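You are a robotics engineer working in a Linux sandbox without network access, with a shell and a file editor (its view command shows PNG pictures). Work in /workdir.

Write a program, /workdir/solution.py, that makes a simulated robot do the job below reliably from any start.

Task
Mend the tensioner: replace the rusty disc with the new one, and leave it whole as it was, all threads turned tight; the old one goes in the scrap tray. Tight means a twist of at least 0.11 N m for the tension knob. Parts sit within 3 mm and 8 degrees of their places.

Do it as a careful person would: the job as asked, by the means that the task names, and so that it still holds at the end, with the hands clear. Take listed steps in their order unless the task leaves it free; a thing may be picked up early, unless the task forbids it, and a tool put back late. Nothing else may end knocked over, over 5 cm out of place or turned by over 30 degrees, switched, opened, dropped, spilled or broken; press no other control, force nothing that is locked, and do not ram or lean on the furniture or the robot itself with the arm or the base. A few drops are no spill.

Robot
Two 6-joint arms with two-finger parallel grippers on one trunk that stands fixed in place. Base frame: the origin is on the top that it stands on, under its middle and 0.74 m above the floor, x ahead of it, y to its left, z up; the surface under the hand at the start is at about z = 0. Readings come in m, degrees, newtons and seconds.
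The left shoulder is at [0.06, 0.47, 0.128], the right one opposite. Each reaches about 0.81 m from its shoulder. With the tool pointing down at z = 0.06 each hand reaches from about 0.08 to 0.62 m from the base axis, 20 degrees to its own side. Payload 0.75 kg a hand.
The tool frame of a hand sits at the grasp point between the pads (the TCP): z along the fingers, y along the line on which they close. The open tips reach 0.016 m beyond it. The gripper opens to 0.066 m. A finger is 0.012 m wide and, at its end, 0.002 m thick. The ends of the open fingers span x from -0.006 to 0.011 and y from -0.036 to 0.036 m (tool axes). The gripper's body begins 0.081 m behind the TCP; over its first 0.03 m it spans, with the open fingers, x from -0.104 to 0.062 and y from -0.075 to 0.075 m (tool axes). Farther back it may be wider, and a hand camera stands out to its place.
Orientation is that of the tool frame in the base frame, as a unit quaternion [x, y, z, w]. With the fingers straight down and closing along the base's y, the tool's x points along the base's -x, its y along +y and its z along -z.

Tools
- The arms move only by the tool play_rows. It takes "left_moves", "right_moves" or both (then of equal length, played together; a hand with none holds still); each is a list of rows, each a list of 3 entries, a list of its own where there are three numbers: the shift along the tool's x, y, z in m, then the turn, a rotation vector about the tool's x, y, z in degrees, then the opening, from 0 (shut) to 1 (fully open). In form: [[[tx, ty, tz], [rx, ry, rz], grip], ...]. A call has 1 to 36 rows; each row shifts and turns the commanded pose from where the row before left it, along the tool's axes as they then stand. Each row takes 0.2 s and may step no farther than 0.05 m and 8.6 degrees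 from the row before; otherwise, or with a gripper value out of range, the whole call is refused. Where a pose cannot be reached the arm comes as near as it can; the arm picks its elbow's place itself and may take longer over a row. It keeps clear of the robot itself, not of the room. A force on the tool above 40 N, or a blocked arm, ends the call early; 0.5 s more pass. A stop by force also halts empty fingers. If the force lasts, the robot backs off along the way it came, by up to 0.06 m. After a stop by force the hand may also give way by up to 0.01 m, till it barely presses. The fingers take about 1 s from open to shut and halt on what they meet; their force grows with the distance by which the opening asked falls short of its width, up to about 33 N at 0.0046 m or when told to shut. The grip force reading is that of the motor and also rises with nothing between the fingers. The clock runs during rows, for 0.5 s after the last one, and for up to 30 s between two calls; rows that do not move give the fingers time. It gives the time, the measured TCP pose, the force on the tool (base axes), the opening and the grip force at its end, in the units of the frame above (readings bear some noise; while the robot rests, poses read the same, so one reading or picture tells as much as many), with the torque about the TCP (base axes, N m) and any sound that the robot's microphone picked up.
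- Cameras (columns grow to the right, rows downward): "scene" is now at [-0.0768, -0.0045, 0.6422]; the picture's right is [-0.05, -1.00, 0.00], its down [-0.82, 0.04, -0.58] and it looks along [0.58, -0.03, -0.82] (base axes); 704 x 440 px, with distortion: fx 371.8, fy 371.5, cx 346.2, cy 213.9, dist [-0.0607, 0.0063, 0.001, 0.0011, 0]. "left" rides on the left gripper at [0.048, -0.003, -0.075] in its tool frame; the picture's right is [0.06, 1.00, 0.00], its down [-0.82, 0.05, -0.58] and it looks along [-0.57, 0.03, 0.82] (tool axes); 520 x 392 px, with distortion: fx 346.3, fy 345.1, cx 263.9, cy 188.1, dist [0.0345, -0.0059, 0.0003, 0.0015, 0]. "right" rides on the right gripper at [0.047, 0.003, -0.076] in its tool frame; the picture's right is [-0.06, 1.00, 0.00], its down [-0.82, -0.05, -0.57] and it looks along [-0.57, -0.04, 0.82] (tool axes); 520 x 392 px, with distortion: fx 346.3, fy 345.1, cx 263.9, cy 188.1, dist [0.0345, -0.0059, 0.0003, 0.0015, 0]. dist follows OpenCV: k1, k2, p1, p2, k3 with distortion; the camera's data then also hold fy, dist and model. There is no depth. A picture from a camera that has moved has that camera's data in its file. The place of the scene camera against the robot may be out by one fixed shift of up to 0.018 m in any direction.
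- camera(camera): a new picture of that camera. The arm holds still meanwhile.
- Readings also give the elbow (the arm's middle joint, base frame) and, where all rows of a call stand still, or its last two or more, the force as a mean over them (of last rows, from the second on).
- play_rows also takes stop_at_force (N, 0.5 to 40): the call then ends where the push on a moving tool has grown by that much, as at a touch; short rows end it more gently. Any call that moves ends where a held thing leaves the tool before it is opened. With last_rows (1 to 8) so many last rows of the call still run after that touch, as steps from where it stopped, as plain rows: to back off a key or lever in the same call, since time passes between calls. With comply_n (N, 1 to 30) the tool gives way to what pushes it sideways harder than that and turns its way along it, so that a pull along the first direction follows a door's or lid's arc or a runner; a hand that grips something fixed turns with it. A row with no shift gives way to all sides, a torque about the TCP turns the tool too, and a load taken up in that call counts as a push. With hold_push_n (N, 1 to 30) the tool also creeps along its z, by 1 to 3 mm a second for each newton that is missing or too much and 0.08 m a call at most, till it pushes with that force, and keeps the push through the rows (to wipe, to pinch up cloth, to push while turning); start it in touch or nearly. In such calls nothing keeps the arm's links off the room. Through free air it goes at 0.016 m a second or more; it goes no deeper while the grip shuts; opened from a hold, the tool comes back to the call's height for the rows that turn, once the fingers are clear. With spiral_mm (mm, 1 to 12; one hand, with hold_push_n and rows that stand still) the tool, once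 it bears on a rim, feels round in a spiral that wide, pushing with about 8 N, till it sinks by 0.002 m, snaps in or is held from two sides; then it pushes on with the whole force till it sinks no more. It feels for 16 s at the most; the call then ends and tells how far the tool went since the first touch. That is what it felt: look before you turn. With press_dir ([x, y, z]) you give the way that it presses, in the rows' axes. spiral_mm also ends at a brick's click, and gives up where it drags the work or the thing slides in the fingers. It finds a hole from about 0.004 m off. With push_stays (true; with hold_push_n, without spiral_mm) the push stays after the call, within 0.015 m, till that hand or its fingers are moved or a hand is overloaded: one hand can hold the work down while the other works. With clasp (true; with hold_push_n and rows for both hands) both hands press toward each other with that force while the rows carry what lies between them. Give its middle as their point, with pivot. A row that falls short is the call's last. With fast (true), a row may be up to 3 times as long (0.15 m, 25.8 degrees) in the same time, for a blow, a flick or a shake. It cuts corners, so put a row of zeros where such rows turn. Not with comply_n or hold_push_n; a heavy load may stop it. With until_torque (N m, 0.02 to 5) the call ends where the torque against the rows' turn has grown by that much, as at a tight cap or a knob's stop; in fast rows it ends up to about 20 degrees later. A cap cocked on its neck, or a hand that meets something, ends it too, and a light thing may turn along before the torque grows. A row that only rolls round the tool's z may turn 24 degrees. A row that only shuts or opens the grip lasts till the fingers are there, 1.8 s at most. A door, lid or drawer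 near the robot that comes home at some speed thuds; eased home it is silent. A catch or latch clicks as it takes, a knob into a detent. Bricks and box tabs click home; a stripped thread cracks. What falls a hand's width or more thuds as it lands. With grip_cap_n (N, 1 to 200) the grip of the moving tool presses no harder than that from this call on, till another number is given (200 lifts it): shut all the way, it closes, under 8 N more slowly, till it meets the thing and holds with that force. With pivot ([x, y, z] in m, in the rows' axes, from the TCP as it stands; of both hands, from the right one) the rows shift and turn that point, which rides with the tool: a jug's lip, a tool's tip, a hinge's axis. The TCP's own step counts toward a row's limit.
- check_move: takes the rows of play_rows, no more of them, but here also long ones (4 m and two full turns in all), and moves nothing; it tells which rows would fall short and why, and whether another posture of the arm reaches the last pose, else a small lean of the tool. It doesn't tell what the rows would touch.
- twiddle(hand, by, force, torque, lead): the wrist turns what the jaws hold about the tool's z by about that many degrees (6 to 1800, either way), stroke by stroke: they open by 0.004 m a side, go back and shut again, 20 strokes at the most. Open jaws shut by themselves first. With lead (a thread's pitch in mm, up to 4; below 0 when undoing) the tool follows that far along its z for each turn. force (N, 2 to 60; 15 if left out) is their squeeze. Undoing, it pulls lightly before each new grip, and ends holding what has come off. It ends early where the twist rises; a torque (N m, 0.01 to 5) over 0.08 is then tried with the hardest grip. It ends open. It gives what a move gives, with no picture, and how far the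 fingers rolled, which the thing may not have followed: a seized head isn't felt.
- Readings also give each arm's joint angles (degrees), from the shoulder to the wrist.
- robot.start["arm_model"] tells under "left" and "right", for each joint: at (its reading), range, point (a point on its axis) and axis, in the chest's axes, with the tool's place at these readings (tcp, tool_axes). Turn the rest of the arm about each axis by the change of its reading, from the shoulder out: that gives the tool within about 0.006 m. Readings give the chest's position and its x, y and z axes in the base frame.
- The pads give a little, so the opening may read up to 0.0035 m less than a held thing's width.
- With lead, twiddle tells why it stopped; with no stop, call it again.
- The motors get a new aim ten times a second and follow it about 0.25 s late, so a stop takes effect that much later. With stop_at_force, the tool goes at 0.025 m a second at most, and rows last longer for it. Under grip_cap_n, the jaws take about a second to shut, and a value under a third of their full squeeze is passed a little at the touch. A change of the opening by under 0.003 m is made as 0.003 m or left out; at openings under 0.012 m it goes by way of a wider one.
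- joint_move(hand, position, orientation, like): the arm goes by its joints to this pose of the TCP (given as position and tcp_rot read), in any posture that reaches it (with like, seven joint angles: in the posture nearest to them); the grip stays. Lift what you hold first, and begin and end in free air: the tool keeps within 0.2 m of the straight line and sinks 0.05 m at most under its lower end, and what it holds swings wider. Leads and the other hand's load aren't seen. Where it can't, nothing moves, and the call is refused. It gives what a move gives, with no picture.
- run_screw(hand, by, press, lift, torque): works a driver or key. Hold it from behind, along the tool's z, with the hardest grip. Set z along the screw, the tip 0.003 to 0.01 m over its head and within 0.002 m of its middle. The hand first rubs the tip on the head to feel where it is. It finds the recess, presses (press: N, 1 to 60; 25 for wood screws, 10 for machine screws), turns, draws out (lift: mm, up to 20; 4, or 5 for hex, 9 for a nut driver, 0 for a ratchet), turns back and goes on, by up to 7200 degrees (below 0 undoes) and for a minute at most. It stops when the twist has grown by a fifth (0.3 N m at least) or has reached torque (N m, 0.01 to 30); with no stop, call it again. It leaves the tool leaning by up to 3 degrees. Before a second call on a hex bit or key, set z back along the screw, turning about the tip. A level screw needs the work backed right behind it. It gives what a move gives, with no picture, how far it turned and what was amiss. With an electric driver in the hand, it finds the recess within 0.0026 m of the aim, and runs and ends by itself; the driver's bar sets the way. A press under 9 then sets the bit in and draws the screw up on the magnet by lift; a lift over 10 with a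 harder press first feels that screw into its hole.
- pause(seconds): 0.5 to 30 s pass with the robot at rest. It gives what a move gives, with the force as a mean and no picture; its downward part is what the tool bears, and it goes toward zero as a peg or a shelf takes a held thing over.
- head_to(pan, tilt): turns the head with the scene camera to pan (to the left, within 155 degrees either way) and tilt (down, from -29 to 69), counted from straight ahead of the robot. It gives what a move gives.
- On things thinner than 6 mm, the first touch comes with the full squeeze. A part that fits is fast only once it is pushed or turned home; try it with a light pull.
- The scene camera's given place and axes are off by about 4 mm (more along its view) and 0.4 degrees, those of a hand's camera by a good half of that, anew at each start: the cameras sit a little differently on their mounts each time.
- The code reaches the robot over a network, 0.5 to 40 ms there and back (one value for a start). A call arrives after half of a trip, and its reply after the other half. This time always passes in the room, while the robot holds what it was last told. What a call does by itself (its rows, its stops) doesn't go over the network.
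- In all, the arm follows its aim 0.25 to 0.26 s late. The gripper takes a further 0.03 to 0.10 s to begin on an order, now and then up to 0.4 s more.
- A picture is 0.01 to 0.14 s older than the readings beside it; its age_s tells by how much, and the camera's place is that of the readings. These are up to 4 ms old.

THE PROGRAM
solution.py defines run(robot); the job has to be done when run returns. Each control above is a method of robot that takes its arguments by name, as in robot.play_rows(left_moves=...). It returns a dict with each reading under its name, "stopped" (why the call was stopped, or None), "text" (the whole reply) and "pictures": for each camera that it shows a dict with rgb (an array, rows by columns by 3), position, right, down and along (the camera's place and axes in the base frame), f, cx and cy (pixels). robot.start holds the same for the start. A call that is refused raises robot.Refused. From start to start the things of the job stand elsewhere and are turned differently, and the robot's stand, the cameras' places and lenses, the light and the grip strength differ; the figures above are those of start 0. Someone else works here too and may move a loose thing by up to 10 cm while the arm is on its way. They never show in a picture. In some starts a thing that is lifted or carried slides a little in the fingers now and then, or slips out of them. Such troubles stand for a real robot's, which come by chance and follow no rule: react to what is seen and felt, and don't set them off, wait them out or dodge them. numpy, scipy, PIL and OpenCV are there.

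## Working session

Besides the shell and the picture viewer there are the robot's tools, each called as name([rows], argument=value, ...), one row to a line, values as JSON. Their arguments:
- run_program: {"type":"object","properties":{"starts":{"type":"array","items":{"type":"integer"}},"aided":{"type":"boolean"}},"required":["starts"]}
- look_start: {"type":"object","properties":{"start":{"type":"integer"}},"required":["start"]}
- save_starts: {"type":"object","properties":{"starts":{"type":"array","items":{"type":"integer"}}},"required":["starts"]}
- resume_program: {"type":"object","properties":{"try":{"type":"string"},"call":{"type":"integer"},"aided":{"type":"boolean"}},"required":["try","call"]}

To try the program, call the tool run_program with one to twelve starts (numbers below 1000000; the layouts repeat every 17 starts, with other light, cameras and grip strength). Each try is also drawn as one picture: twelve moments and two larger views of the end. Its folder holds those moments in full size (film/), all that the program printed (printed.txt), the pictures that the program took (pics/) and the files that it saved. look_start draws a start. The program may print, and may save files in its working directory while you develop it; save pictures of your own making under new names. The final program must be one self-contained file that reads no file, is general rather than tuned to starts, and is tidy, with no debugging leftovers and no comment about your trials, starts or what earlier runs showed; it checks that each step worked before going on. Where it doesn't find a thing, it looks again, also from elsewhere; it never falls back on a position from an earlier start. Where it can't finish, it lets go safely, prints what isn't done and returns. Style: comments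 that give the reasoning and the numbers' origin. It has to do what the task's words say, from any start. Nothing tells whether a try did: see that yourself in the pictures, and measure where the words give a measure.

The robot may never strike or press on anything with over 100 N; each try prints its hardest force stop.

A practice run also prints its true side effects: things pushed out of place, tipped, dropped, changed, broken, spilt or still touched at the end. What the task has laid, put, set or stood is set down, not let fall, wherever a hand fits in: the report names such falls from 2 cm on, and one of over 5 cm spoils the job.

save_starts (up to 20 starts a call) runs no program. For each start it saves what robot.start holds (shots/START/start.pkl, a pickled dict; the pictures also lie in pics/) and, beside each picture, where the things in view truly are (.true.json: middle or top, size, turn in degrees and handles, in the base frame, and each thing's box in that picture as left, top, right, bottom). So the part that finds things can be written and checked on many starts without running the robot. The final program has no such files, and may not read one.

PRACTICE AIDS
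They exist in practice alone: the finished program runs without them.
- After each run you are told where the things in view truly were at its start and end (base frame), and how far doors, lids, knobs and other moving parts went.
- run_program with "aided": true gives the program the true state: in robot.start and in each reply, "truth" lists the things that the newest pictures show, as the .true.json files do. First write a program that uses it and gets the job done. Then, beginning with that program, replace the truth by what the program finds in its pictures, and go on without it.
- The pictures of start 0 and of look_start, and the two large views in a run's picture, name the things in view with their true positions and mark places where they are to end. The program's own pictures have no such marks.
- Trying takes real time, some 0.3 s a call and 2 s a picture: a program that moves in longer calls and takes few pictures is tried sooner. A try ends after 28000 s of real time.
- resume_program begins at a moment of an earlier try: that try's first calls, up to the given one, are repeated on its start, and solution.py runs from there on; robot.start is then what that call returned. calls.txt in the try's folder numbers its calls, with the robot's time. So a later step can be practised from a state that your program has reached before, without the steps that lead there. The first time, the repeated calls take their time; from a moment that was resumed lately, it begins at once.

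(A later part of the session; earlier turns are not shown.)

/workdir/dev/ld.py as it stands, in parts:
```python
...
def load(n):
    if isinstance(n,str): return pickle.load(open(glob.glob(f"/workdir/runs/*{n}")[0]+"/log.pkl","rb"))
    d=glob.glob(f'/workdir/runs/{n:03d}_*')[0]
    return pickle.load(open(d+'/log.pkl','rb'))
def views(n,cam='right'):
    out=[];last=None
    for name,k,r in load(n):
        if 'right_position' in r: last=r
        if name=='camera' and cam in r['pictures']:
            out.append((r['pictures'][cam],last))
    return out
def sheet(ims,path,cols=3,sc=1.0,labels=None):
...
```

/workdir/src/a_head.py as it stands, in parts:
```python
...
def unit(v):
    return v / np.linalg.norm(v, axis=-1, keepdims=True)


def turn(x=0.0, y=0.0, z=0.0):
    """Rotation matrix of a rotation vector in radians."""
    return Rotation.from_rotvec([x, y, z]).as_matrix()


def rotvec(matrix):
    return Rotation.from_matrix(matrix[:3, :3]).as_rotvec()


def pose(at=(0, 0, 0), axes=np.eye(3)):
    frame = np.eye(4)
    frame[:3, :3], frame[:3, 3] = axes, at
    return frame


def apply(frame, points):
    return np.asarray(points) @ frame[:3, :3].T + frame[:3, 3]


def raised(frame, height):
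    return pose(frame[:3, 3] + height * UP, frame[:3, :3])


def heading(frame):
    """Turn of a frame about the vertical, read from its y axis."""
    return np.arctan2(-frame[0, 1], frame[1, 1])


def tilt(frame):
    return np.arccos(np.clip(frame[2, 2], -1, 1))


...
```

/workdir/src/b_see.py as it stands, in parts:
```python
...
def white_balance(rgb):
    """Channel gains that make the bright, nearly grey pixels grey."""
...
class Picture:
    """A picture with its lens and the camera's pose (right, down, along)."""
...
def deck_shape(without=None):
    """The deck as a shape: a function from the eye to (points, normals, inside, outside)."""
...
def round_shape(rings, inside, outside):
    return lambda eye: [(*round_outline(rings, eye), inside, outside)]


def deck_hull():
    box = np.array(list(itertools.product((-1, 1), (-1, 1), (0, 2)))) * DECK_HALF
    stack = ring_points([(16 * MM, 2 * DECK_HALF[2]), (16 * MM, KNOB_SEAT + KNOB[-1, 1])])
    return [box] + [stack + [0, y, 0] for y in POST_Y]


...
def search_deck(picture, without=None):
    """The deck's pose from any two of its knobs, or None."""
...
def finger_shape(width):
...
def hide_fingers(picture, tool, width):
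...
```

View /tmp/s.png

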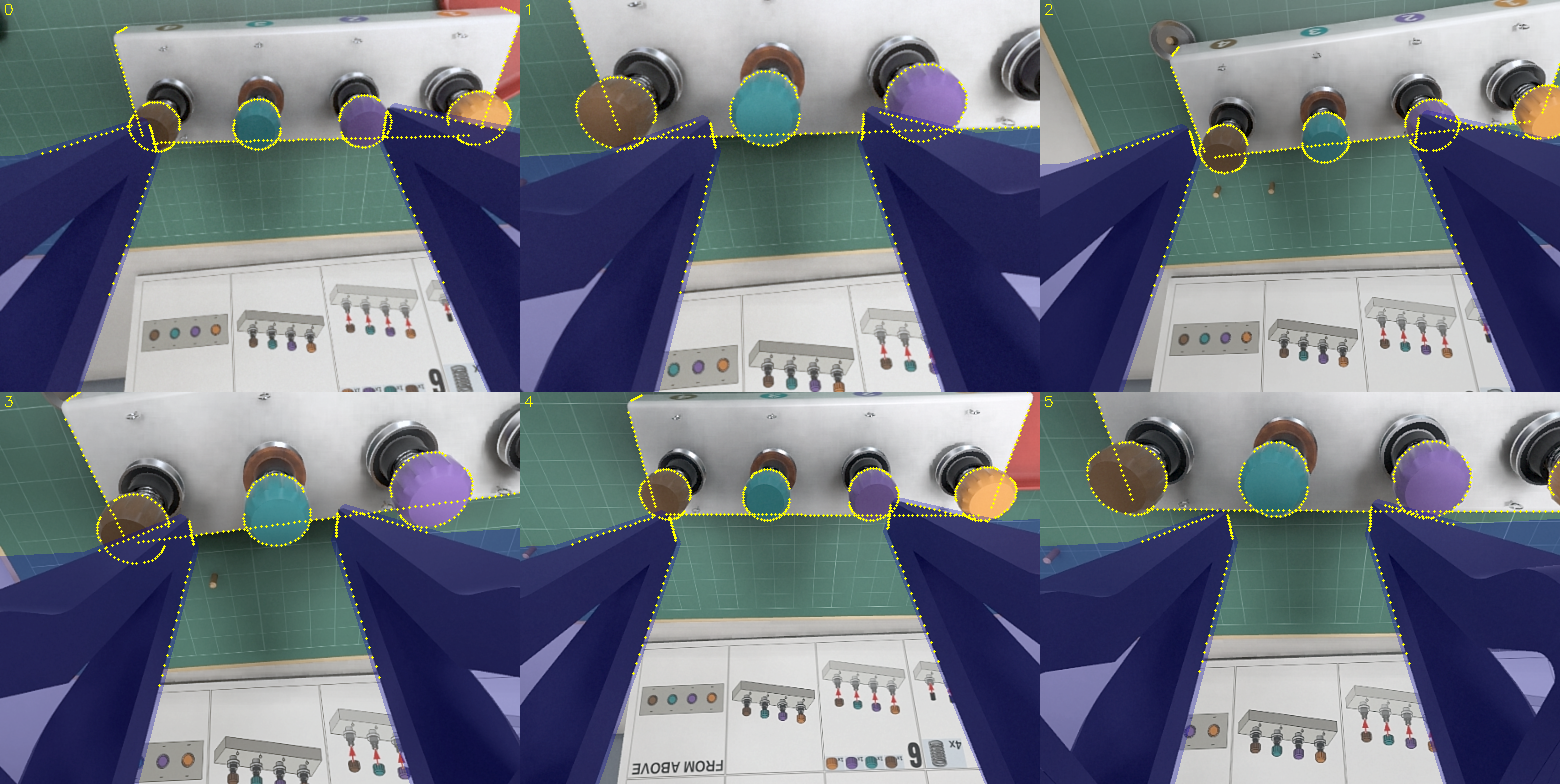

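```bash
cd /workdir && cat > src/c_arm.py <<'E'
# ---------------------------------------------------------------------------
# Moving: the joints are soft and have friction, so each trails its command by
# an angle that depends on the way it turns. That lag is learnt on the way and
# added to the commands.
# ---------------------------------------------------------------------------
FULL_OPENING = 66 * MM
DOWNWARD = np.diag([-1.0, 1.0, -1.0])    # tool axes in an upright thing's frame
DRIVEN = [0, 1, 3, 4, 5, 6]              # the six real joints among the seven listed


class Trouble(Exception):
    """A step did not work out, and could not be put right."""


class Arm:
    def __init__(self, robot, side):
        self.robot, self.side = robot, side
        model, chest = robot.start["arm_model"][side], np.array(robot.start["chest position"])
        self.zero = np.radians(model["at"])[DRIVEN]
        self.limits = np.radians(model["range"])[DRIVEN]
        self.points = np.array(model["point"])[DRIVEN] + chest
        self.axes = unit(np.array(model["axis"])[DRIVEN])
        self.home = pose(model["tcp"] + chest, Rotation.from_matrix(np.transpose(model["tool_axes"])).as_matrix())
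        # The true hand is turned about its TCP and shifted against the readings.
        self.skew, self.shift = np.eye(3), np.zeros(3)
        # Per joint: the middle and half width of its dead band (typical values
        # to begin with), and their covariance.
        self.lag = np.array([[0, -0.2, 0, 0, 0, 0], [0.25, 0.85, 0.5, 0.3, 0.35, 0.3]]).T * DEG
        self.doubt = np.tile(np.diag([0.3 * DEG, 0.15 * DEG]) ** 2, (6, 1, 1))
        self.note(robot.start)
        self.aim, self.opening = self.read, 1.0

    def note(self, reply):
        self.reply = reply
        value = lambda name: reply[f"{self.side}_{name}"]
        self.read = pose(value("position"), Rotation.from_quat(value("tcp_rot")).as_matrix())
        self.joints = self.solve(self.read, np.radians(value("joint angles"))[DRIVEN])
        self.width = value("grip_width")

    @property
    def tool(self):
        """Where the hand truly is."""
        return pose(self.read[:3, 3] + self.shift, self.skew @ self.read[:3, :3])

    def as_read(self, frame):
        return pose(frame[:3, 3] - self.shift, self.skew.T @ frame[:3, :3])

    def forward(self, joints):
        """The tool's pose and the Jacobian at some joint angles."""
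        frame, lines = np.eye(4), []
        for point, axis, angle in zip(self.points, self.axes, joints - self.zero):
            lines.append((apply(frame, point), frame[:3, :3] @ axis))
            axes = cv2.Rodrigues(axis * angle)[0]
            frame = frame @ pose(point - axes @ point, axes)
        frame = frame @ self.home
        origins, axes = np.moveaxis(lines, 1, 0)
        return frame, np.c_[np.cross(axes, frame[:3, 3] - origins), axes].T

    def solve(self, frame, joints):
        for _ in range(25):
            now, jacobian = self.forward(joints)
            miss = np.r_[frame[:3, 3] - now[:3, 3], rotvec(frame[:3, :3] @ now[:3, :3].T)]
            if np.abs(miss).max() < 1e-5:
                break
            step = np.linalg.solve(jacobian.T @ jacobian + 1e-6 * np.eye(6), jacobian.T @ miss)
            joints = joints + np.clip(step, -0.3, 0.3)
        return joints

    def play(self, rows, **options):
        """Play rows; False if they were cut short, with the command estimated anew."""
        for first in range(0, len(rows), 36):
            self.note(self.robot.play_rows(**{f"{self.side}_moves": rows[first:first + 36]}, **options))
            if self.reply["stopped"] or "out of reach" in self.reply["text"]:
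                self.aim = self.forward(self.joints + self.lag[:, 0])[0]
                self.doubt[:, 0, 0] += (0.5 * DEG) ** 2
                return False
        return True

    def rows_to(self, joints):
        """Rows that take the command to these joint angles."""
        goal = self.forward(joints)[0]
        shift, spin = apply(inv(self.aim), goal[:3, 3]), rotvec(inv(self.aim) @ goal)
        count = int(max(np.linalg.norm(shift) / 0.049, np.linalg.norm(spin) / (8.5 * DEG))) + 1
        self.aim = goal
        return [[(turn(*(-spin * k / count)) @ shift / count).tolist(), (spin / count / DEG).tolist(), self.opening]
                for k in range(count)]

    def move(self, *goals, pace=35 * MM, free=True, rest=True, **options):
        """Go straight from goal to goal, by pace a row at most.

        free: nothing is touched, so what is missing at the end is lag to learn.
        rest: end in the middle of the dead band, where the joints do not creep.
        """
        rows, joints, here = [], self.joints, self.read
        for goal in map(self.as_read, goals):
            shift, spin = goal[:3, 3] - here[:3, 3], rotvec(inv(here) @ goal)
            count = int(1.5 * max(np.linalg.norm(shift) / pace, np.linalg.norm(spin) / (7.5 * DEG))) + 2
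            for part in np.linspace(0, 1, count + 1)[1:]:
                part = part * part * (3 - 2 * part)            # ease in and out
                ahead = self.solve(pose(here[:3, 3] + part * shift, here[:3, :3] @ turn(*(part * spin))), joints)
                way = np.clip((ahead - joints) / (0.02 * DEG), -1, 1)
                joints = ahead
                rows += self.rows_to(joints + self.lag[:, 0] + way * self.lag[:, 1])
            here = goal
        rows += self.rows_to(joints + self.lag[:, 0] + way * self.lag[:, 1])
        if rest:
            rows += self.rows_to(joints + self.lag[:, 0])
        travel = np.linalg.norm(here[:3, 3] - self.read[:3, 3])
        done = self.play(rows, **options)
        self.doubt += np.diag([0.03 * DEG + travel * 1.5 * DEG, 0.01 * DEG + travel * 0.7 * DEG]) ** 2
        if done and free:
            for k in np.flatnonzero(np.abs(way) > 0.9):        # a Kalman step for each joint that ran
                seen = np.array([1, way[k]])
                gain = self.doubt[k] @ seen / (seen @ self.doubt[k] @ seen + (0.08 * DEG) ** 2)
                self.lag[k] += gain * (joints[k] - self.joints[k])
                self.doubt[k] -= np.outer(gain, seen @ self.doubt[k])
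        return done

    def miss(self, goal):
        return goal[:3, 3] - self.tool[:3, 3]

    def settle(self, goal, within=0.5 * MM, tries=4):
        """Go to a pose in free air and correct until the readings agree."""
        for _ in range(tries):
            self.move(goal)
            if np.linalg.norm(self.miss(goal)) < within:
                break

    def relax(self):
        """Stop pushing: command the place where the arm is."""
        self.play(self.rows_to(self.joints + self.lag[:, 0]))

    def roll(self, angle, pace=23 * DEG, **options):
        """Turn about the tool's own axis; positive is clockwise seen from above."""
        count = int(abs(angle) / pace) + 1
        self.aim = self.aim @ pose(axes=turn(z=angle))
        return self.play([[[0, 0, 0], [0, 0, angle / count / DEG], self.opening]] * count, **options)

    def open(self, width):
        self.opening = min(width / FULL_OPENING, 1.0)
        self.play([[[0, 0, 0], [0, 0, 0], self.opening]])

    def shut(self, force):
        self.opening = 0.0
        self.play([[[0, 0, 0], [0, 0, 0], 0.0]] * 2, grip_cap_n=force)


E
cat > src/d_job.py <<'E'
# ---------------------------------------------------------------------------
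# The job
# ---------------------------------------------------------------------------
# The right hand's camera on its mount, in the tool frame, as the task gives it.
MOUNT = pose((47 * MM, 2.8 * MM, -76.5 * MM), Rotation.from_matrix(
    [[-0.0601, -0.8164, -0.5744], [0.9982, -0.0492, -0.0346], [0, -0.5754, 0.8179]]).as_matrix())


def given_frame(data):
    axes = np.transpose([data["right"], data["down"], data["along"]])
    return pose(data["position"], Rotation.from_matrix(axes).as_matrix())


def hand_at(frame, tips, ahead=0.0):
    """The tool pose over an upright frame, fingertips at a height, its axis at tool x = ahead."""
    return frame @ pose((ahead, 0, tips + TIP), DOWNWARD)


class Job:
    def __init__(self, robot):
        self.robot = robot
        self.arm = Arm(robot, "right")
        pictures = robot.start["pictures"]
        self.gains = {name: white_balance(data["rgb"]) for name, data in pictures.items()}
        self.scene_shift = np.zeros(3)
        self.mount = MOUNT
        self.deck = self.post = None
        self.knob_off = False

    # -- pictures ------------------------------------------------------------
    def scene(self, data=None):
        data = data or self.robot.camera(camera="scene")["pictures"]["scene"]
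        return Picture(data, pose(self.scene_shift) @ given_frame(data), self.gains["scene"])

    def look(self):
        data = self.robot.camera(camera="right")["pictures"]["right"]
        picture = Picture(data, self.arm.tool @ self.mount, self.gains["right"])
        hide_fingers(picture, self.arm.tool, self.arm.width)
        return picture

    def calibrate_mount(self):
        """The camera sits some millimetres off; the fingers in its picture tell where."""
        picture = Picture(self.robot.start["pictures"]["right"], MOUNT, self.gains["right"])
        slack = np.r_[[5 * MM] * 3, [0.2 * DEG] * 3]
        tool, _, share = fit(picture, finger_shape(self.arm.width), pose(), slack, 20)
        self.mount = inv(tool) @ MOUNT

    def calibrate_hand(self, deck):
        """Find how the hand is turned against its readings, from views of the deck."""
        arm, skews = self.arm, []
        axes = deck[:3, :3] if tilt(deck) > 1.5 * DEG else turn(z=heading(deck))
        self.deck = deck
        for place in ((-30 * MM, 0, 190 * MM), (-25 * MM, -30 * MM, 150 * MM), (-15 * MM, 20 * MM, 135 * MM)):
            arm.move(hand_at(pose(apply(self.deck, place), turn(z=heading(deck))), 0))
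            picture = self.look()
            seen = search_deck(picture)
            if seen is None:
                continue
            skews.append(axes @ seen[:3, :3].T @ arm.skew)
            in_hand = inv(arm.tool) @ seen
            arm.skew = Rotation.from_matrix(skews).mean().as_matrix()
            # The deck's lowest corner is on the mat: that fixes the hand's height.
            self.deck = pose(apply(arm.tool, in_hand[:3, 3]), axes)
            sunk = MAT_TOP - apply(self.deck, deck_hull()[0])[:, 2].min()
            arm.shift[2] += sunk
            self.deck = raised(self.deck, sunk)
            print('skew', rotvec(skews[-1]) / DEG, arm.shift, self.deck[:3, 3])
        self.scene_shift = self.deck[:3, 3] - deck[:3, 3]

    def track_deck(self, picture):
        without = self.post if self.knob_off else None
        slack = np.r_[[3 * MM] * 3, 0.1 * DEG, 0.1 * DEG, 2 * DEG]
        deck, good, share = fit(picture, deck_shape(without), self.deck, slack, 12)
        print('  deck', (deck[:3, 3] - self.deck[:3, 3]) / MM, rotvec(inv(self.deck) @ deck) / DEG, good, round(share, 2))
        self.deck = deck

    @property
    def axis(self):
        """The deck's frame, moved to the foot of the post that is worked on."""
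        return self.deck @ pose((0, POST_Y[self.post], 0))


E
cat > dev/tail.py <<'E'
import pickle, time as _time
np.set_printoptions(precision=3, suppress=True, linewidth=200)
LOG=[]
class Rec:
    def __init__(s, robot): s.r=robot; s.start=robot.start; s.Refused=robot.Refused; LOG.append(('start',{},robot.start))
    def __getattr__(s, name):
        f=getattr(s.r,name)
        def g(**k):
            r=f(**k); LOG.append((name,k,r))
            if r.get('stopped') or 'out of reach' in r['text']: print('!!',len(LOG)-1,name,r['stopped'],[l for l in r['text'].split('\n') if 'reach' in l or 'sound' in l.lower()])
            return r
        return g
_run=run
def run(robot):
    t=_time.time()
    try: _run(Rec(robot))
    finally:
        pickle.dump(LOG,open('log.pkl','wb')); print('calls',len(LOG),'real',round(_time.time()-t))
E
cat > dev/x1.py <<'E'
def run(robot):
    job=Job(robot); arm=job.arm
    deck=search_deck(job.scene(robot.start['pictures']['scene']))
    left=Arm(robot,'left')
    if left.read[1,3]<0.35: left.move(pose((0.35,0.42,0.3),left.read[:3,:3]),pace=48*MM)
    job.calibrate_mount(); job.calibrate_hand(deck); job.post=2
    def show(tag,goal):
        print(tag,len(LOG)-1,arm.reply['time'],'miss',arm.miss(goal)/MM,'w',arm.width,'F',arm.reply['right_contact_force'],'T',arm.reply['right_ft_torque'])
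    def settle(goal,n=3):
        for _ in range(n):
            arm.move(goal); show('   mv',goal)
            if np.linalg.norm(arm.miss(goal))<0.5*MM: break
    arm.opening=38/66
    settle(hand_at(job.axis,KNOB_SEAT+35*MM)); job.track_deck(job.look())
    print(arm.lag.T/DEG)
    job.knob_off=True
    knob=job.axis@pose((0,0,KNOB_SEAT))
    for k in range(10):
        goal=hand_at(knob,5*MM); settle(goal,2)
        pic=job.look(); job.track_deck(pic)
        knob,good,share=fit(pic,round_shape(KNOB,'teal','not teal'),knob,np.r_[[3*MM]*3,0,0,0],10)
        print('knob',k,apply(inv(job.axis),knob[:3,3])/MM-[0,0,73],good,share,[ (t['name'],t['centre']) for t in LOG[-1][2].get('truth',[]) if 'knob' in t['name'] or 'deck' in t['name']])
        goal=hand_at(knob,5*MM); settle(goal,1)
        back=165*DEG-arm.joints[5]; arm.roll(back); arm.shut(15); show(' shut',goal)
        z0=arm.tool[2,3]
        arm.move(raised(arm.tool,4*MM),free=False,rest=False); show(' pull',goal)
        for _ in range(3): arm.roll(-110*DEG); show(' roll',goal)
        if arm.tool[2,3]-z0>3*MM:
            arm.move(raised(arm.tool,4*MM),free=False,rest=False); show(' pull2',goal)
            if arm.tool[2,3]-z0>6*MM: break
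        arm.relax(); arm.open(38*MM); show(' open',goal); arm.roll(330*DEG-back)
    arm.move(raised(arm.tool,15*MM)); arm.roll(330*DEG-back); job.look(); show('up',goal)
    print(arm.lag.T/DEG)
E
cat > build.sh <<'E'
#!/bin/bash
# build.sh [experiment.py | dev | final]
cd /workdir
case "$1" in
 final) cat src/[a-z]_*.py | grep -v '# DBG$' > solution.py;;
 dev) cat src/[a-z]_*.py dev/tail.py > solution.py;;
 *) cat src/[a-y]_*.py "$1" dev/tail.py > solution.py;;
esac
python -c "import ast;ast.parse(open('/workdir/solution.py').read())"
E
chmod +x build.sh; ./build.sh dev/x1.py; python - <<'E'
import pickle
st=pickle.load(open('/workdir/shots/1/start.pkl','rb')); print(st['arm_model']['right']['range'], st.keys())
E
```

```text
[[-175.0, 175.0], [-104.0, 70.0], [0.0, 0.0], [2.0, 178.0], [-175.0, 175.0], [-105.0, 126.0], [-175.0, 175.0]] dict_keys(['stopped', 'text', 'time', 'left_position', 'left_tcp_rot', 'left_contact_force', 'left_ft_torque', 'left_grip_width', 'left_finger_force', 'left_joint angles', 'left_elbow', 'right_position', 'right_tcp_rot', 'right_contact_force', 'right_ft_torque', 'right_grip_width', 'right_finger_force', 'right_joint angles', 'right_elbow', 'chest position', 'chest axes', 'head pan, tilt', 'pictures', 'arm_model'])
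```

run_program(starts=[1,13,0], aided=true)

```text
start 1: the program ran to its end; ended at 141 s after 107 calls; force stops 0; side effects: tension nut is still touched; picture: runs/009_start1/film.png
truly, at the start (base frame, m): tensioner deck middle [0.265, -0.09, 0.051], turned -90.0 degrees; disc middle [0.265, 0.0, 0.053], turned -90.0 degrees; disc middle [0.265, 0.0, 0.057], turned -90.0 degrees; spring cup middle [0.265, 0.0, 0.062], turned -90.0 degrees; disc middle [0.265, -0.06, 0.053], turned -90.0 degrees; disc middle [0.265, -0.06, 0.057], turned -90.0 degrees; spring cup middle [0.265, -0.06, 0.062], turned -90.0 degrees; tension spring middle [0.265, -0.06, 0.071], turned -90.0 degrees; disc middle [0.265, -0.12, 0.053], turned -90.0 degrees; new disc middle [0.227, -0.265, 0.021], turned 93.0 degrees; spring cup middle [0.265, -0.12, 0.062], turned -90.0 degrees; disc middle [0.265, -0.18, 0.053], turned -90.0 degrees; disc middle [0.265, -0.18, 0.057], turned -90.0 degrees; spring cup middle [0.265, -0.18, 0.062], turned -90.0 degrees; tension knob middle [0.265, 0.0, 0.09], turned -90.0 degrees; tension knob middle [0.265, -0.06, 0.09], turned -90.0 degrees
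truly, at the end (base frame, m): tensioner deck middle [0.264, -0.091, 0.051], turned -90.0 degrees; disc middle [0.265, -0.001, 0.053], turned -90.0 degrees; disc middle [0.265, -0.001, 0.057], turned -90.0 degrees; spring cup middle [0.265, -0.001, 0.062], turned -90.0 degrees; tension spring middle [0.265, -0.001, 0.071], turned -90.0 degrees; disc middle [0.264, -0.061, 0.053], turned -90.0 degrees; disc middle [0.264, -0.061, 0.057], turned -90.0 degrees; spring cup middle [0.264, -0.061, 0.062], turned -90.0 degrees; tension spring middle [0.264, -0.061, 0.071], turned -90.0 degrees; disc middle [0.264, -0.121, 0.053], turned -90.0 degrees; new disc middle [0.227, -0.265, 0.021], turned 93.0 degrees; spring cup middle [0.264, -0.121, 0.063], turned -90.0 degrees; tension spring middle [0.264, -0.121, 0.071], turned -90.0 degrees; disc middle [0.264, -0.181, 0.053], turned -90.0 degrees; disc middle [0.264, -0.181, 0.057], turned -90.0 degrees; spring cup middle [0.264, -0.181, 0.062], turned -90.0 degrees
.5] T [0.01, -0.04, -0.01]
 pull2 76 99.0 miss [-0.027 -0.105 -1.961] w 0.0264 F [2.3, 4.1, -9.3] T [0.11, -0.1, -0.02]
 open 78 100.6 miss [-0.127  0.095 -2.061] w 0.0384 F [-1.3, 0.0, -0.4] T [0.06, -0.09, 0.02]
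   mv 80 104.5 miss [1.673 0.495 1.139] w 0.0384 F [0.2, 0.2, -1.1] T [-0.03, -0.01, 0.04]
   mv 81 105.8 miss [-0.527  0.495  0.239] w 0.0384 F [0.8, 1.8, 0.6] T [-0.1, 0.05, -0.01]
  deck [ 0.218 -0.057 -0.078] [ 0.001 -0.01  -0.136] 26 0.34
knob 5 [ 0.309 -0.192  4.571] 28 0.5833333333333334 [('tensioner deck', [0.265, -0.09, 0.051])]
   mv 83 107.2 miss [-0.136  0.923  0.717] w 0.0384 F [1.0, 1.8, 0.2] T [-0.04, 0.03, 0.0]
 shut 85 110.3 miss [0.264 0.723 0.617] w 0.0263 F [0.5, 1.5, -0.8] T [-0.05, 0.03, -0.02]
 pull 86 111.4 miss [0.164 0.823 0.117] w 0.0263 F [-0.8, 2.5, -9.1] T [0.07, -0.13, -0.03]
 roll 87 113.0 miss [-0.036  0.323 -1.283] w 0.0263 F [3.6, 5.1, -9.9] T [0.05, -0.1, -0.03]
 roll 88 115.0 miss [ 0.364  0.123 -2.383] w 0.026 F [0.9, 2.6, -8.4] T [0.05, -0.03, -0.01]
 roll 89 116.5 miss [ 0.464  0.623 -2.683] w 0.026 F [1.0, 0.2, -8.0] T [0.08, -0.05, -0.04]
 pull2 90 117.7 miss [ 1.064  0.823 -3.383] w 0.0257 F [-0.6, 1.1, -7.3] T [0.09, -0.07, 0.01]
 open 92 119.8 miss [ 1.064  0.823 -2.983] w 0.0383 F [2.9, 2.1, -0.3] T [-0.04, 0.07, 0.03]
   mv 94 123.7 miss [-0.436  0.323  0.017] w 0.0383 F [0.5, -1.0, -0.2] T [0.09, -0.03, -0.03]
   mv 95 125.0 miss [ 0.464 -0.577 -0.183] w 0.0383 F [0.1, 0.5, -0.5] T [0.02, 0.03, -0.01]
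  deck [ 0.469 -0.486  0.023] [ 0.002 -0.002 -0.277] 31 0.39
knob 6 [0.12  0.022 5.082] 27 0.5625 [('tensioner deck', [0.265, -0.091, 0.051])]
   mv 97 126.5 miss [-0.406 -0.052  0.149] w 0.0383 F [0.7, 1.3, 0.3] T [-0.05, 0.06, 0.01]
 shut 99 129.5 miss [ 0.594 -0.452 -0.051] w 0.0253 F [0.4, 2.6, -0.9] T [-0.03, 0.05, -0.05]
 pull 100 130.7 miss [ 1.094  0.148 -0.851] w 0.0253 F [-0.1, 1.7, -12.7] T [0.09, -0.06, 0.03]
 roll 101 132.2 miss [ 1.394  0.748 -1.551] w 0.0253 F [-1.7, -1.9, -11.2] T [0.11, -0.1, -0.02]
 roll 102 133.7 miss [ 0.794  0.448 -3.451] w 0.0253 F [-0.4, -1.2, -2.2] T [0.08, -0.07, -0.01]
 roll 103 135.5 miss [ 0.694  0.048 -6.151] w 0.0253 F [-0.5, 0.6, -1.9] T [-0.09, 0.04, -0.02]
 pull2 104 136.6 miss [  0.394  -0.352 -10.951] w 0.0253 F [-0.2, -0.3, -2.4] T [0.1, -0.06, 0.02]
up 107 140.5 miss [ -0.106  -0.852 -25.851] w 0.0253 F [1.0, 0.2, -0.2] T [0.07, 0.01, 0.01]
[[ 0.029 -0.65   0.034  0.176  0.075 -0.148]
 [ 0.213  1.106  0.378  0.189  0.222  0.271]]
calls 108 real 646

start 13: the program ran to its end; ended at 133 s after 102 calls; force stops 0; side effects: tension nut is still touched; picture: runs/009_start13/film.png
truly, at the start (base frame, m): tensioner deck middle [0.315, -0.09, 0.06], turned -90.0 degrees; disc middle [0.315, 0.0, 0.069], turned -90.0 degrees; disc middle [0.315, -0.001, 0.073], turned -90.0 degrees; spring cup middle [0.315, -0.001, 0.078], turned -90.0 degrees; tension spring middle [0.315, -0.002, 0.087], turned -90.0 degrees; disc middle [0.315, -0.06, 0.064], turned -90.0 degrees; disc middle [0.315, -0.061, 0.068], turned -90.0 degrees; spring cup middle [0.315, -0.061, 0.073], turned -90.0 degrees; disc middle [0.315, -0.12, 0.059], turned -90.0 degrees; new disc middle [0.269, -0.343, 0.021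], turned 89.0 degrees; spring cup middle [0.315, -0.12, 0.069], turned -90.0 degrees; disc middle [0.315, -0.181, 0.055], turned -90.0 degrees; disc middle [0.315, -0.181, 0.059], turned -90.0 degrees; spring cup middle [0.315, -0.181, 0.064], turned -90.0 degrees; tension knob middle [0.315, -0.003, 0.106], turned -90.0 degrees; tension knob middle [0.315, -0.063, 0.101], turned -90.0 degrees
truly, at the end (base frame, m): tensioner deck middle [0.313, -0.102, 0.059], turned -91.0 degrees; disc middle [0.315, -0.013, 0.068], turned -91.0 degrees; disc middle [0.315, -0.013, 0.072], turned -91.0 degrees; spring cup middle [0.315, -0.013, 0.078], turned -91.0 degrees; tension spring middle [0.315, -0.014, 0.086], turned -91.0 degrees; disc middle [0.313, -0.072, 0.064], turned -91.0 degrees; disc middle [0.313, -0.073, 0.068], turned -91.0 degrees; spring cup middle [0.313, -0.073, 0.073], turned -91.0 degrees; tension spring middle [0.313, -0.074, 0.082], turned -91.0 degrees; disc middle [0.312, -0.132, 0.059], turned -91.0 degrees; new disc middle [0.269, -0.343, 0.021], turned 89.0 degrees; spring cup middle [0.312, -0.132, 0.069], turned -91.0 degrees; tension spring middle [0.312, -0.133, 0.077], turned -91.0 degrees; disc middle [0.311, -0.193, 0.055], turned -91.0 degrees; disc middle [0.311, -0.193, 0.059], turned -91.0 degrees; spring cup middle [0.311, -0.193, 0.064], turned -91.0 degrees
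.1, -11.2] T [-0.05, -0.06, -0.04]
 roll 71 91.7 miss [ 1.015  1.034 -3.291] w 0.0252 F [-2.1, -0.3, -5.8] T [0.08, -0.08, -0.05]
 roll 72 93.2 miss [ 0.715  2.134 -3.391] w 0.0252 F [-1.8, -0.5, -13.2] T [0.07, -0.04, -0.07]
 open 74 94.8 miss [ 0.615  2.234 -3.491] w 0.0381 F [0.3, 0.3, 0.2] T [0.01, 0.01, -0.03]
   mv 76 98.7 miss [ 0.715 -0.566  1.409] w 0.0381 F [0.2, 0.5, 0.7] T [-0.05, 0.0, 0.01]
   mv 77 100.0 miss [-0.385  0.634 -0.391] w 0.0381 F [1.4, 0.2, -0.1] T [-0.03, -0.01, 0.01]
  deck [ 0.211 -1.417 -0.09 ] [ 0.006 -0.014  0.018] 39 0.43
knob 5 [ 0.061 -0.069  4.558] 32 0.6666666666666666 [('tensioner deck', [0.314, -0.099, 0.059])]
   mv 79 101.4 miss [0.13 0.05 0.19] w 0.0381 F [0.7, 0.2, -0.9] T [-0.01, -0.06, -0.01]
 shut 81 104.4 miss [ 0.03  0.25 -0.21] w 0.0255 F [1.6, 2.1, -0.5] T [-0.06, 0.0, 0.06]
 pull 82 105.5 miss [ 1.63  2.15 -0.71] w 0.0252 F [-0.8, -1.0, -11.7] T [0.15, -0.03, -0.02]
 roll 83 107.0 miss [ 1.03  2.65 -1.41] w 0.0252 F [-2.2, -1.5, -11.1] T [0.16, -0.13, -0.04]
 roll 84 108.7 miss [ 1.23  1.95 -1.81] w 0.0252 F [-0.6, 0.5, -6.7] T [0.0, -0.07, -0.03]
 roll 85 110.2 miss [ 1.03  2.35 -2.11] w 0.0252 F [-2.0, -1.4, -8.7] T [-0.07, -0.03, -0.04]
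 open 87 111.9 miss [ 1.13  2.45 -2.21] w 0.0381 F [1.0, 0.6, -0.1] T [0.0, 0.03, 0.0]
   mv 89 115.7 miss [ 0.13  0.25 -0.51] w 0.0381 F [-0.2, -0.3, -0.2] T [-0.02, 0.02, 0.0]
   mv 90 117.0 miss [-0.27  0.45 -0.31] w 0.0381 F [1.3, 1.4, 0.0] T [0.0, -0.01, 0.01]
  deck [-0.441 -2.232 -0.134] [ 0.008 -0.006 -0.338] 36 0.38
knob 6 [-0.029 -0.082  5.469] 28 0.5833333333333334 [('tensioner deck', [0.313, -0.101, 0.059])]
   mv 92 118.4 miss [-0.484  0.032 -1.14 ] w 0.0381 F [-0.5, 0.3, -0.9] T [-0.01, -0.03, -0.01]
 shut 94 121.4 miss [-0.184  0.032 -1.14 ] w 0.0259 F [0.0, 1.1, -1.1] T [-0.13, 0.0, -0.01]
 pull 95 123.0 miss [ 0.916  1.132 -2.64 ] w 0.0252 F [-1.0, 0.3, -13.1] T [0.06, -0.05, 0.0]
 roll 96 124.6 miss [ 0.216  1.432 -3.04 ] w 0.0252 F [2.1, 2.1, -10.1] T [0.0, 0.0, -0.02]
 roll 97 126.1 miss [ 0.516  0.732 -4.14 ] w 0.0252 F [-2.7, -1.7, -2.3] T [0.05, -0.04, -0.02]
 roll 98 127.6 miss [ 0.716  1.232 -4.54 ] w 0.0252 F [-1.0, -2.2, -2.3] T [-0.11, 0.06, 0.0]
 pull2 99 128.7 miss [ 0.816  1.432 -7.74 ] w 0.0252 F [-0.5, -0.2, -2.6] T [0.08, -0.05, -0.02]
up 102 132.5 miss [  1.016   2.132 -22.64 ] w 0.0252 F [0.6, 0.5, -0.2] T [-0.05, 0.04, 0.02]
[[ 0.04  -0.461 -0.113 -0.051  0.05   0.016]
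 [ 0.189  1.041  0.439  0.157  0.173  0.212]]
calls 103 real 591

start 0: the program ran to its end; ended at 133 s after 102 calls; force stops 0; side effects: tension nut is still touched; picture: runs/009_start0/film.png
truly, at the start (base frame, m): tensioner deck middle [0.315, -0.04, 0.051], turned -90.0 degrees; disc middle [0.315, 0.05, 0.053], turned -90.0 degrees; disc middle [0.315, 0.05, 0.057], turned -90.0 degrees; spring cup middle [0.315, 0.05, 0.062], turned -90.0 degrees; disc middle [0.315, -0.01, 0.053], turned -90.0 degrees; disc middle [0.315, -0.01, 0.057], turned -90.0 degrees; spring cup middle [0.315, -0.01, 0.062], turned -90.0 degrees; tension spring middle [0.315, -0.01, 0.071], turned -90.0 degrees; disc middle [0.315, -0.07, 0.053], turned -90.0 degrees; new disc middle [0.256, -0.211, 0.021], turned 89.0 degrees; spring cup middle [0.315, -0.07, 0.062], turned -90.0 degrees; tension spring middle [0.315, -0.07, 0.071], turned -90.0 degrees; disc middle [0.315, -0.13, 0.053], turned -90.0 degrees; disc middle [0.315, -0.13, 0.057], turned -90.0 degrees; spring cup middle [0.315, -0.13, 0.062], turned -90.0 degrees; tension spring middle [0.315, -0.13, 0.071], turned -90.0 degrees
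truly, at the end (base frame, m): tensioner deck middle [0.311, -0.045, 0.051], turned -91.0 degrees; disc middle [0.314, 0.045, 0.053], turned -91.0 degrees; disc middle [0.314, 0.045, 0.057], turned -91.0 degrees; spring cup middle [0.314, 0.045, 0.062], turned -91.0 degrees; disc middle [0.312, -0.015, 0.053], turned -91.0 degrees; disc middle [0.312, -0.015, 0.057], turned -91.0 degrees; spring cup middle [0.312, -0.015, 0.062], turned -91.0 degrees; tension spring middle [0.312, -0.015, 0.071], turned -91.0 degrees; disc middle [0.311, -0.075, 0.053], turned -91.0 degrees; new disc middle [0.256, -0.212, 0.021], turned 89.0 degrees; spring cup middle [0.311, -0.075, 0.063], turned -91.0 degrees; tension spring middle [0.311, -0.075, 0.071], turned -91.0 degrees; disc middle [0.309, -0.135, 0.053], turned -91.0 degrees; disc middle [0.309, -0.135, 0.057], turned -91.0 degrees; spring cup middle [0.309, -0.135, 0.062], turned -91.0 degrees; tension spring middle [0.309, -0.135, 0.071], turned -91.0 degrees
.7, 0.1, -12.7] T [-0.11, -0.04, -0.06]
 roll 71 92.5 miss [ 2.261  0.922 -0.461] w 0.0253 F [-1.1, 0.0, -12.5] T [0.02, -0.16, -0.02]
 roll 72 94.0 miss [ 2.461  0.922 -0.561] w 0.0253 F [-1.2, -0.4, -11.1] T [-0.02, -0.12, -0.04]
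 open 74 95.7 miss [ 2.961  0.922 -0.761] w 0.0381 F [-1.5, 0.8, -0.4] T [0.06, -0.06, -0.01]
   mv 76 99.5 miss [ 1.261  0.622 -0.761] w 0.0381 F [1.8, 1.2, 0.6] T [-0.04, 0.05, 0.02]
   mv 77 100.8 miss [-0.639  0.622 -0.361] w 0.0381 F [1.2, 3.3, -0.6] T [-0.05, 0.08, 0.0]
  deck [-1.508 -0.906  0.128] [ 0.019 -0.047 -0.841] 29 0.35
knob 5 [ 1.483 -0.355  2.177] 30 0.625 [('tensioner deck', [0.313, -0.043, 0.051])]
   mv 79 102.1 miss [ 0.194 -0.163  0.86 ] w 0.0381 F [1.3, 1.9, -0.6] T [0.0, 0.01, 0.0]
 shut 81 105.2 miss [ 1.294 -0.363  0.56 ] w 0.0256 F [-0.1, 1.1, 0.1] T [0.01, -0.13, 0.0]
 pull 82 106.3 miss [ 1.894  0.137 -0.24 ] w 0.0253 F [0.0, 2.1, -9.1] T [0.17, -0.12, 0.01]
 roll 83 107.8 miss [ 1.494  0.037 -0.64 ] w 0.0253 F [0.2, 0.4, -8.1] T [0.04, -0.08, -0.01]
 roll 84 109.3 miss [ 1.794 -0.363 -1.04 ] w 0.025 F [1.1, 0.3, -5.4] T [0.06, -0.09, 0.0]
 roll 85 110.8 miss [ 1.994  0.037 -1.34 ] w 0.025 F [-0.9, -0.3, -7.1] T [0.05, -0.1, 0.0]
 open 87 112.4 miss [ 1.894 -0.063 -1.24 ] w 0.0381 F [0.9, 1.6, 0.7] T [-0.09, 0.07, 0.0]
   mv 89 116.2 miss [-0.506 -0.763 -0.24 ] w 0.0381 F [1.5, 1.8, 0.9] T [-0.04, 0.07, -0.01]
   mv 90 117.5 miss [0.294 0.137 0.36 ] w 0.0381 F [0.6, 0.7, 0.6] T [0.04, 0.01, 0.01]
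  deck [ 0.002 -0.2    0.117] [-0.027  0.014  0.143] 25 0.31
knob 6 [ 0.762 -0.59   3.068] 31 0.6458333333333334 [('tensioner deck', [0.312, -0.043, 0.051])]
   mv 92 119.1 miss [ 0.265 -0.351 -0.619] w 0.0381 F [-0.7, -1.1, -1.0] T [0.06, 0.0, -0.03]
 shut 94 122.3 miss [ 1.065 -0.451 -0.819] w 0.0256 F [-0.2, 0.4, -0.3] T [-0.05, -0.03, 0.05]
 pull 95 123.4 miss [ 1.165 -0.451 -1.019] w 0.0256 F [2.8, 3.9, -8.2] T [0.1, -0.02, 0.01]
 roll 96 124.9 miss [ 1.265  0.249 -1.619] w 0.0253 F [1.7, 2.6, -11.9] T [0.08, -0.1, 0.0]
 roll 97 126.4 miss [ 1.865  0.049 -4.719] w 0.0253 F [-0.1, -1.7, -3.2] T [0.02, -0.02, 0.0]
 roll 98 128.0 miss [ 2.265  0.449 -5.219] w 0.0253 F [-1.2, -1.1, -2.3] T [-0.04, 0.08, 0.01]
 pull2 99 129.1 miss [ 2.065  0.449 -8.619] w 0.0253 F [-0.7, 0.1, -1.6] T [0.09, -0.05, -0.01]
up 102 132.9 miss [  2.565   1.049 -23.619] w 0.0253 F [0.1, -0.3, -0.6] T [-0.01, 0.05, -0.02]
[[-0.067 -0.671  0.035  0.105 -0.122 -0.218]
 [ 0.158  1.097  0.241  0.13   0.042  0.255]]
calls 103 real 585
```

```bash
cd /workdir; cut -c1-130 runs/009_start0/printed.txt | head -48; grep -E "knob|skew" runs/009_start13/printed.txt runs/009_start1/printed.txt -h| cut -c1-80; cat > /tmp/v.py <<'E'
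import sys; sys.path.insert(0,'dev')
from ld import *
V=views('009_start0'); W=views('009_start13')
sheet([V[i][0]['rgb'] for i in (3,4,9,-1)]+[W[i][0]['rgb'] for i in (9,-1)],'/tmp/s.png',3,1.0)
E
python /tmp/v.py
```

```text
skew [-0.413 -1.519 -0.378] [ 0.     0.    -0.001] [ 0.316 -0.043  0.009]
skew [-0.546 -1.809 -0.087] [ 0.     0.    -0.002] [ 0.315 -0.043  0.009]
skew [-0.391 -1.487 -0.065] [ 0.     0.    -0.002] [ 0.316 -0.043  0.009]
   mv 8 12.2 miss [1.529 0.593 1.072] w 0.0381 F [-1.8, -1.4, -0.3] T [0.08, -0.06, 0.04]
   mv 9 13.5 miss [-0.171  0.693  0.972] w 0.0381 F [-0.8, -1.1, -1.2] T [0.1, -0.01, 0.02]
   mv 10 14.8 miss [-1.071  0.293 -1.928] w 0.0381 F [0.6, 0.7, 0.9] T [-0.04, 0.03, -0.03]
  deck [-0.501  0.47  -0.415] [ 0.011 -0.024 -0.107] 110 0.55
[[-0.131 -0.732  0.037  0.272 -0.295 -0.237]
 [ 0.219  1.068  0.279  0.255  0.155  0.416]]
   mv 12 16.4 miss [-0.866  0.144 -2.549] w 0.0381 F [-0.4, -1.0, -0.3] T [0.05, -0.01, -0.02]
   mv 13 17.7 miss [-0.166 -0.656  1.751] w 0.0381 F [0.0, -1.5, -1.8] T [0.05, 0.0, -0.01]
  deck [-0.229 -0.002  0.347] [ 0.006 -0.023 -0.001] 24 0.34
knob 0 [ 1.051 -0.238 -1.94 ] 27 0.5625 [('tensioner deck', [0.315, -0.04, 0.051])]
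   mv 15 19.0 miss [-0.972  0.002 -0.745] w 0.0381 F [1.2, -0.3, -0.1] T [-0.01, 0.04, -0.01]
 shut 17 22.0 miss [ 0.828 -1.598 -0.145] w 0.0262 F [0.9, 2.9, 0.7] T [-0.12, -0.04, 0.0]
 pull 18 23.2 miss [ 1.528 -0.598 -0.245] w 0.0262 F [-1.2, -0.4, -13.3] T [0.13, -0.19, -0.05]
 roll 19 24.7 miss [ 1.828  1.202 -0.545] w 0.0262 F [-1.5, -4.1, -8.8] T [0.01, -0.01, -0.02]
 roll 20 26.2 miss [-1.072  2.702 -0.945] w 0.0262 F [-0.9, -3.6, -9.5] T [-0.12, -0.1, 0.0]
 roll 21 27.8 miss [ 1.028  0.002 -1.145] w 0.0262 F [1.9, 2.0, -7.7] T [-0.22, -0.05, -0.04]
 open 23 29.4 miss [ 1.528 -0.298 -1.145] w 0.0381 F [-0.2, -0.1, -0.9] T [0.03, -0.04, -0.01]
   mv 25 33.2 miss [0.028 0.602 0.655] w 0.0381 F [1.5, 2.2, 1.1] T [-0.07, 0.06, 0.02]
   mv 26 34.5 miss [ 0.628 -0.098  0.655] w 0.0381 F [0.0, 0.5, -0.2] T [0.03, 0.03, -0.04]
  deck [-1.026 -0.637  0.413] [-0.001  0.01  -0.366] 24 0.34
knob 1 [ 1.016 -0.577 -1.532] 28 0.5833333333333334 [('tensioner deck', [0.314, -0.041, 0.051])]
   mv 28 35.9 miss [-0.314 -1.379 -1.524] w 0.0381 F [1.3, 1.4, 0.8] T [-0.09, 0.07, -0.03]
 shut 30 38.9 miss [ 0.286 -1.779 -1.224] w 0.0259 F [-0.1, -0.1, -0.3] T [0.15, 0.07, -0.03]
 pull 31 40.0 miss [ 0.386 -1.679 -1.724] w 0.0259 F [0.9, 1.5, -9.0] T [0.13, -0.12, -0.01]
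 roll 32 41.5 miss [ 2.786 -0.179 -2.624] w 0.0259 F [-4.0, -4.8, 0.7] T [0.04, -0.01, -0.04]
 roll 33 43.0 miss [ 0.886  1.321 -2.624] w 0.0256 F [0.8, -2.5, -7.9] T [-0.08, 0.05, -0.02]
 roll 34 44.5 miss [-0.314 -0.979 -3.324] w 0.0256 F [1.5, 1.3, -7.8] T [-0.04, -0.06, -0.01]
 open 36 46.1 miss [-0.414 -1.079 -3.424] w 0.0378 F [-0.6, 0.0, -0.4] T [-0.02, 0.03, 0.0]
   mv 38 49.9 miss [-0.214 -0.179  0.176] w 0.0378 F [0.1, 0.4, 0.4] T [-0.04, 0.08, 0.03]
  deck [ 0.069 -0.185  0.254] [-0.001  0.006  0.034] 23 0.32
knob 2 [ 0.734 -0.581 -0.117] 28 0.5833333333333334 [('tensioner deck', [0.314, -0.041, 0.051])]
   mv 40 51.3 miss [ 0.298 -1.066  0.747] w 0.0378 F [1.6, 2.6, -0.2] T [-0.02, 0.03, 0.0]
 shut 42 54.4 miss [ 0.498 -0.566  1.047] w 0.0253 F [1.5, 2.0, -0.2] T [-0.01, 0.11, -0.02]
 pull 43 55.5 miss [ 0.798 -0.166  0.747] w 0.0253 F [-0.2, 0.4, -12.1] T [0.12, -0.09, -0.02]
 roll 44 57.0 miss [1.598 0.234 0.247] w 0.0253 F [0.8, 1.7, -12.6] T [0.15, -0.07, -0.01]
 roll 45 58.5 miss [ 1.198  0.734 -0.153] w 0.0253 F [1.0, 2.9, -8.2] T [0.01, -0.11, -0.01]
 roll 46 60.0 miss [ 0.998  0.234 -0.353] w 0.0253 F [-0.5, 2.6, -7.7] T [-0.06, -0.04, -0.03]
 open 48 61.7 miss [ 1.098  0.534 -0.153] w 0.0381 F [1.6, 2.2, 0.4] T [0.0, 0.09, -0.02]
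   mv 50 65.5 miss [ 0.498 -0.166 -0.153] w 0.0381 F [0.4, 0.3, 0.8] T [-0.05, 0.03, -0.01]
   mv 51 66.9 miss [ 0.698  0.034 -0.153] w 0.0381 F [1.7, 1.4, -0.4] T [-0.04, 0.04, 0.01]
  deck [-0.15  -0.726 -0.729] [ 0.006 -0.021  0.048] 29 0.36
knob 3 [ 0.555 -0.347  1.514] 29 0.6041666666666666 [('tensioner deck', [0.314, -0.042, 0.051])]
   mv 53 68.2 miss [ 0.066 -0.465  0.045] w 0.0381 F [0.5, 1.0, 0.1] T [-0.04, 0.05, -0.01]
 shut 55 71.5 miss [ 0.766 -0.865  0.045] w 0.0253 F [0.1, 2.3, -0.2] T [-0.1, 0.0, 0.04]
 pull 56 72.6 miss [ 1.166 -0.365 -0.155] w 0.0253 F [0.2, 0.8, -12.6] T [0.15, -0.1, 0.0]
skew [ 0.347 -2.18   1.333] [ 0.  0. -0.] [ 0.316 -0.095  0.018]
skew [ 0.2   -2.102  1.635] [ 0.  0. -0.] [ 0.316 -0.093  0.018]
skew [ 0.238 -1.947  1.583] [ 0.     0.    -0.001] [ 0.316 -0.094  0.018]
knob 0 [-0.565 -0.108  1.349] 26 0.5416666666666666 [('tensioner deck', [0.315, 
knob 1 [-0.304 -0.161  1.585] 31 0.6458333333333334 [('tensioner deck', [0.314, 
knob 2 [-0.133 -0.331  2.463] 32 0.6666666666666666 [('tensioner deck', [0.314, 
knob 3 [-0.215 -0.082  3.291] 30 0.625 [('tensioner deck', [0.314, -0.096, 0.059
knob 4 [-0.251 -0.074  3.781] 32 0.6666666666666666 [('tensioner deck', [0.314, 
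knob 5 [ 0.061 -0.069  4.558] 32 0.6666666666666666 [('tensioner deck', [0.314, 
knob 6 [-0.029 -0.082  5.469] 28 0.5833333333333334 [('tensioner deck', [0.313, 
skew [-0.262 -0.958  2.271] [ 0.     0.    -0.002] [ 0.265 -0.092  0.009]
skew [-0.352 -1.402  2.245] [ 0.     0.    -0.003] [ 0.265 -0.092  0.009]
skew [-0.195 -0.93   2.228] [ 0.     0.    -0.002] [ 0.266 -0.092  0.009]
knob 0 [ 0.26  -0.043 -0.065] 28 0.5833333333333334 [('tensioner deck', [0.265, 
knob 1 [ 0.297 -0.201  1.147] 32 0.6666666666666666 [('tensioner deck', [0.265, 
knob 2 [-0.009  0.121  2.538] 27 0.5625 [('tensioner deck', [0.265, -0.09, 0.051
knob 3 [0.983 0.022 2.055] 34 0.7083333333333334 [('tensioner deck', [0.265, -0.
knob 4 [ 0.649 -0.081  3.414] 31 0.6458333333333334 [('tensioner deck', [0.265, 
knob 5 [ 0.309 -0.192  4.571] 28 0.5833333333333334 [('tensioner deck', [0.265, 
knob 6 [0.12  0.022 5.082] 27 0.5625 [('tensioner deck', [0.265, -0.091, 0.051])
```

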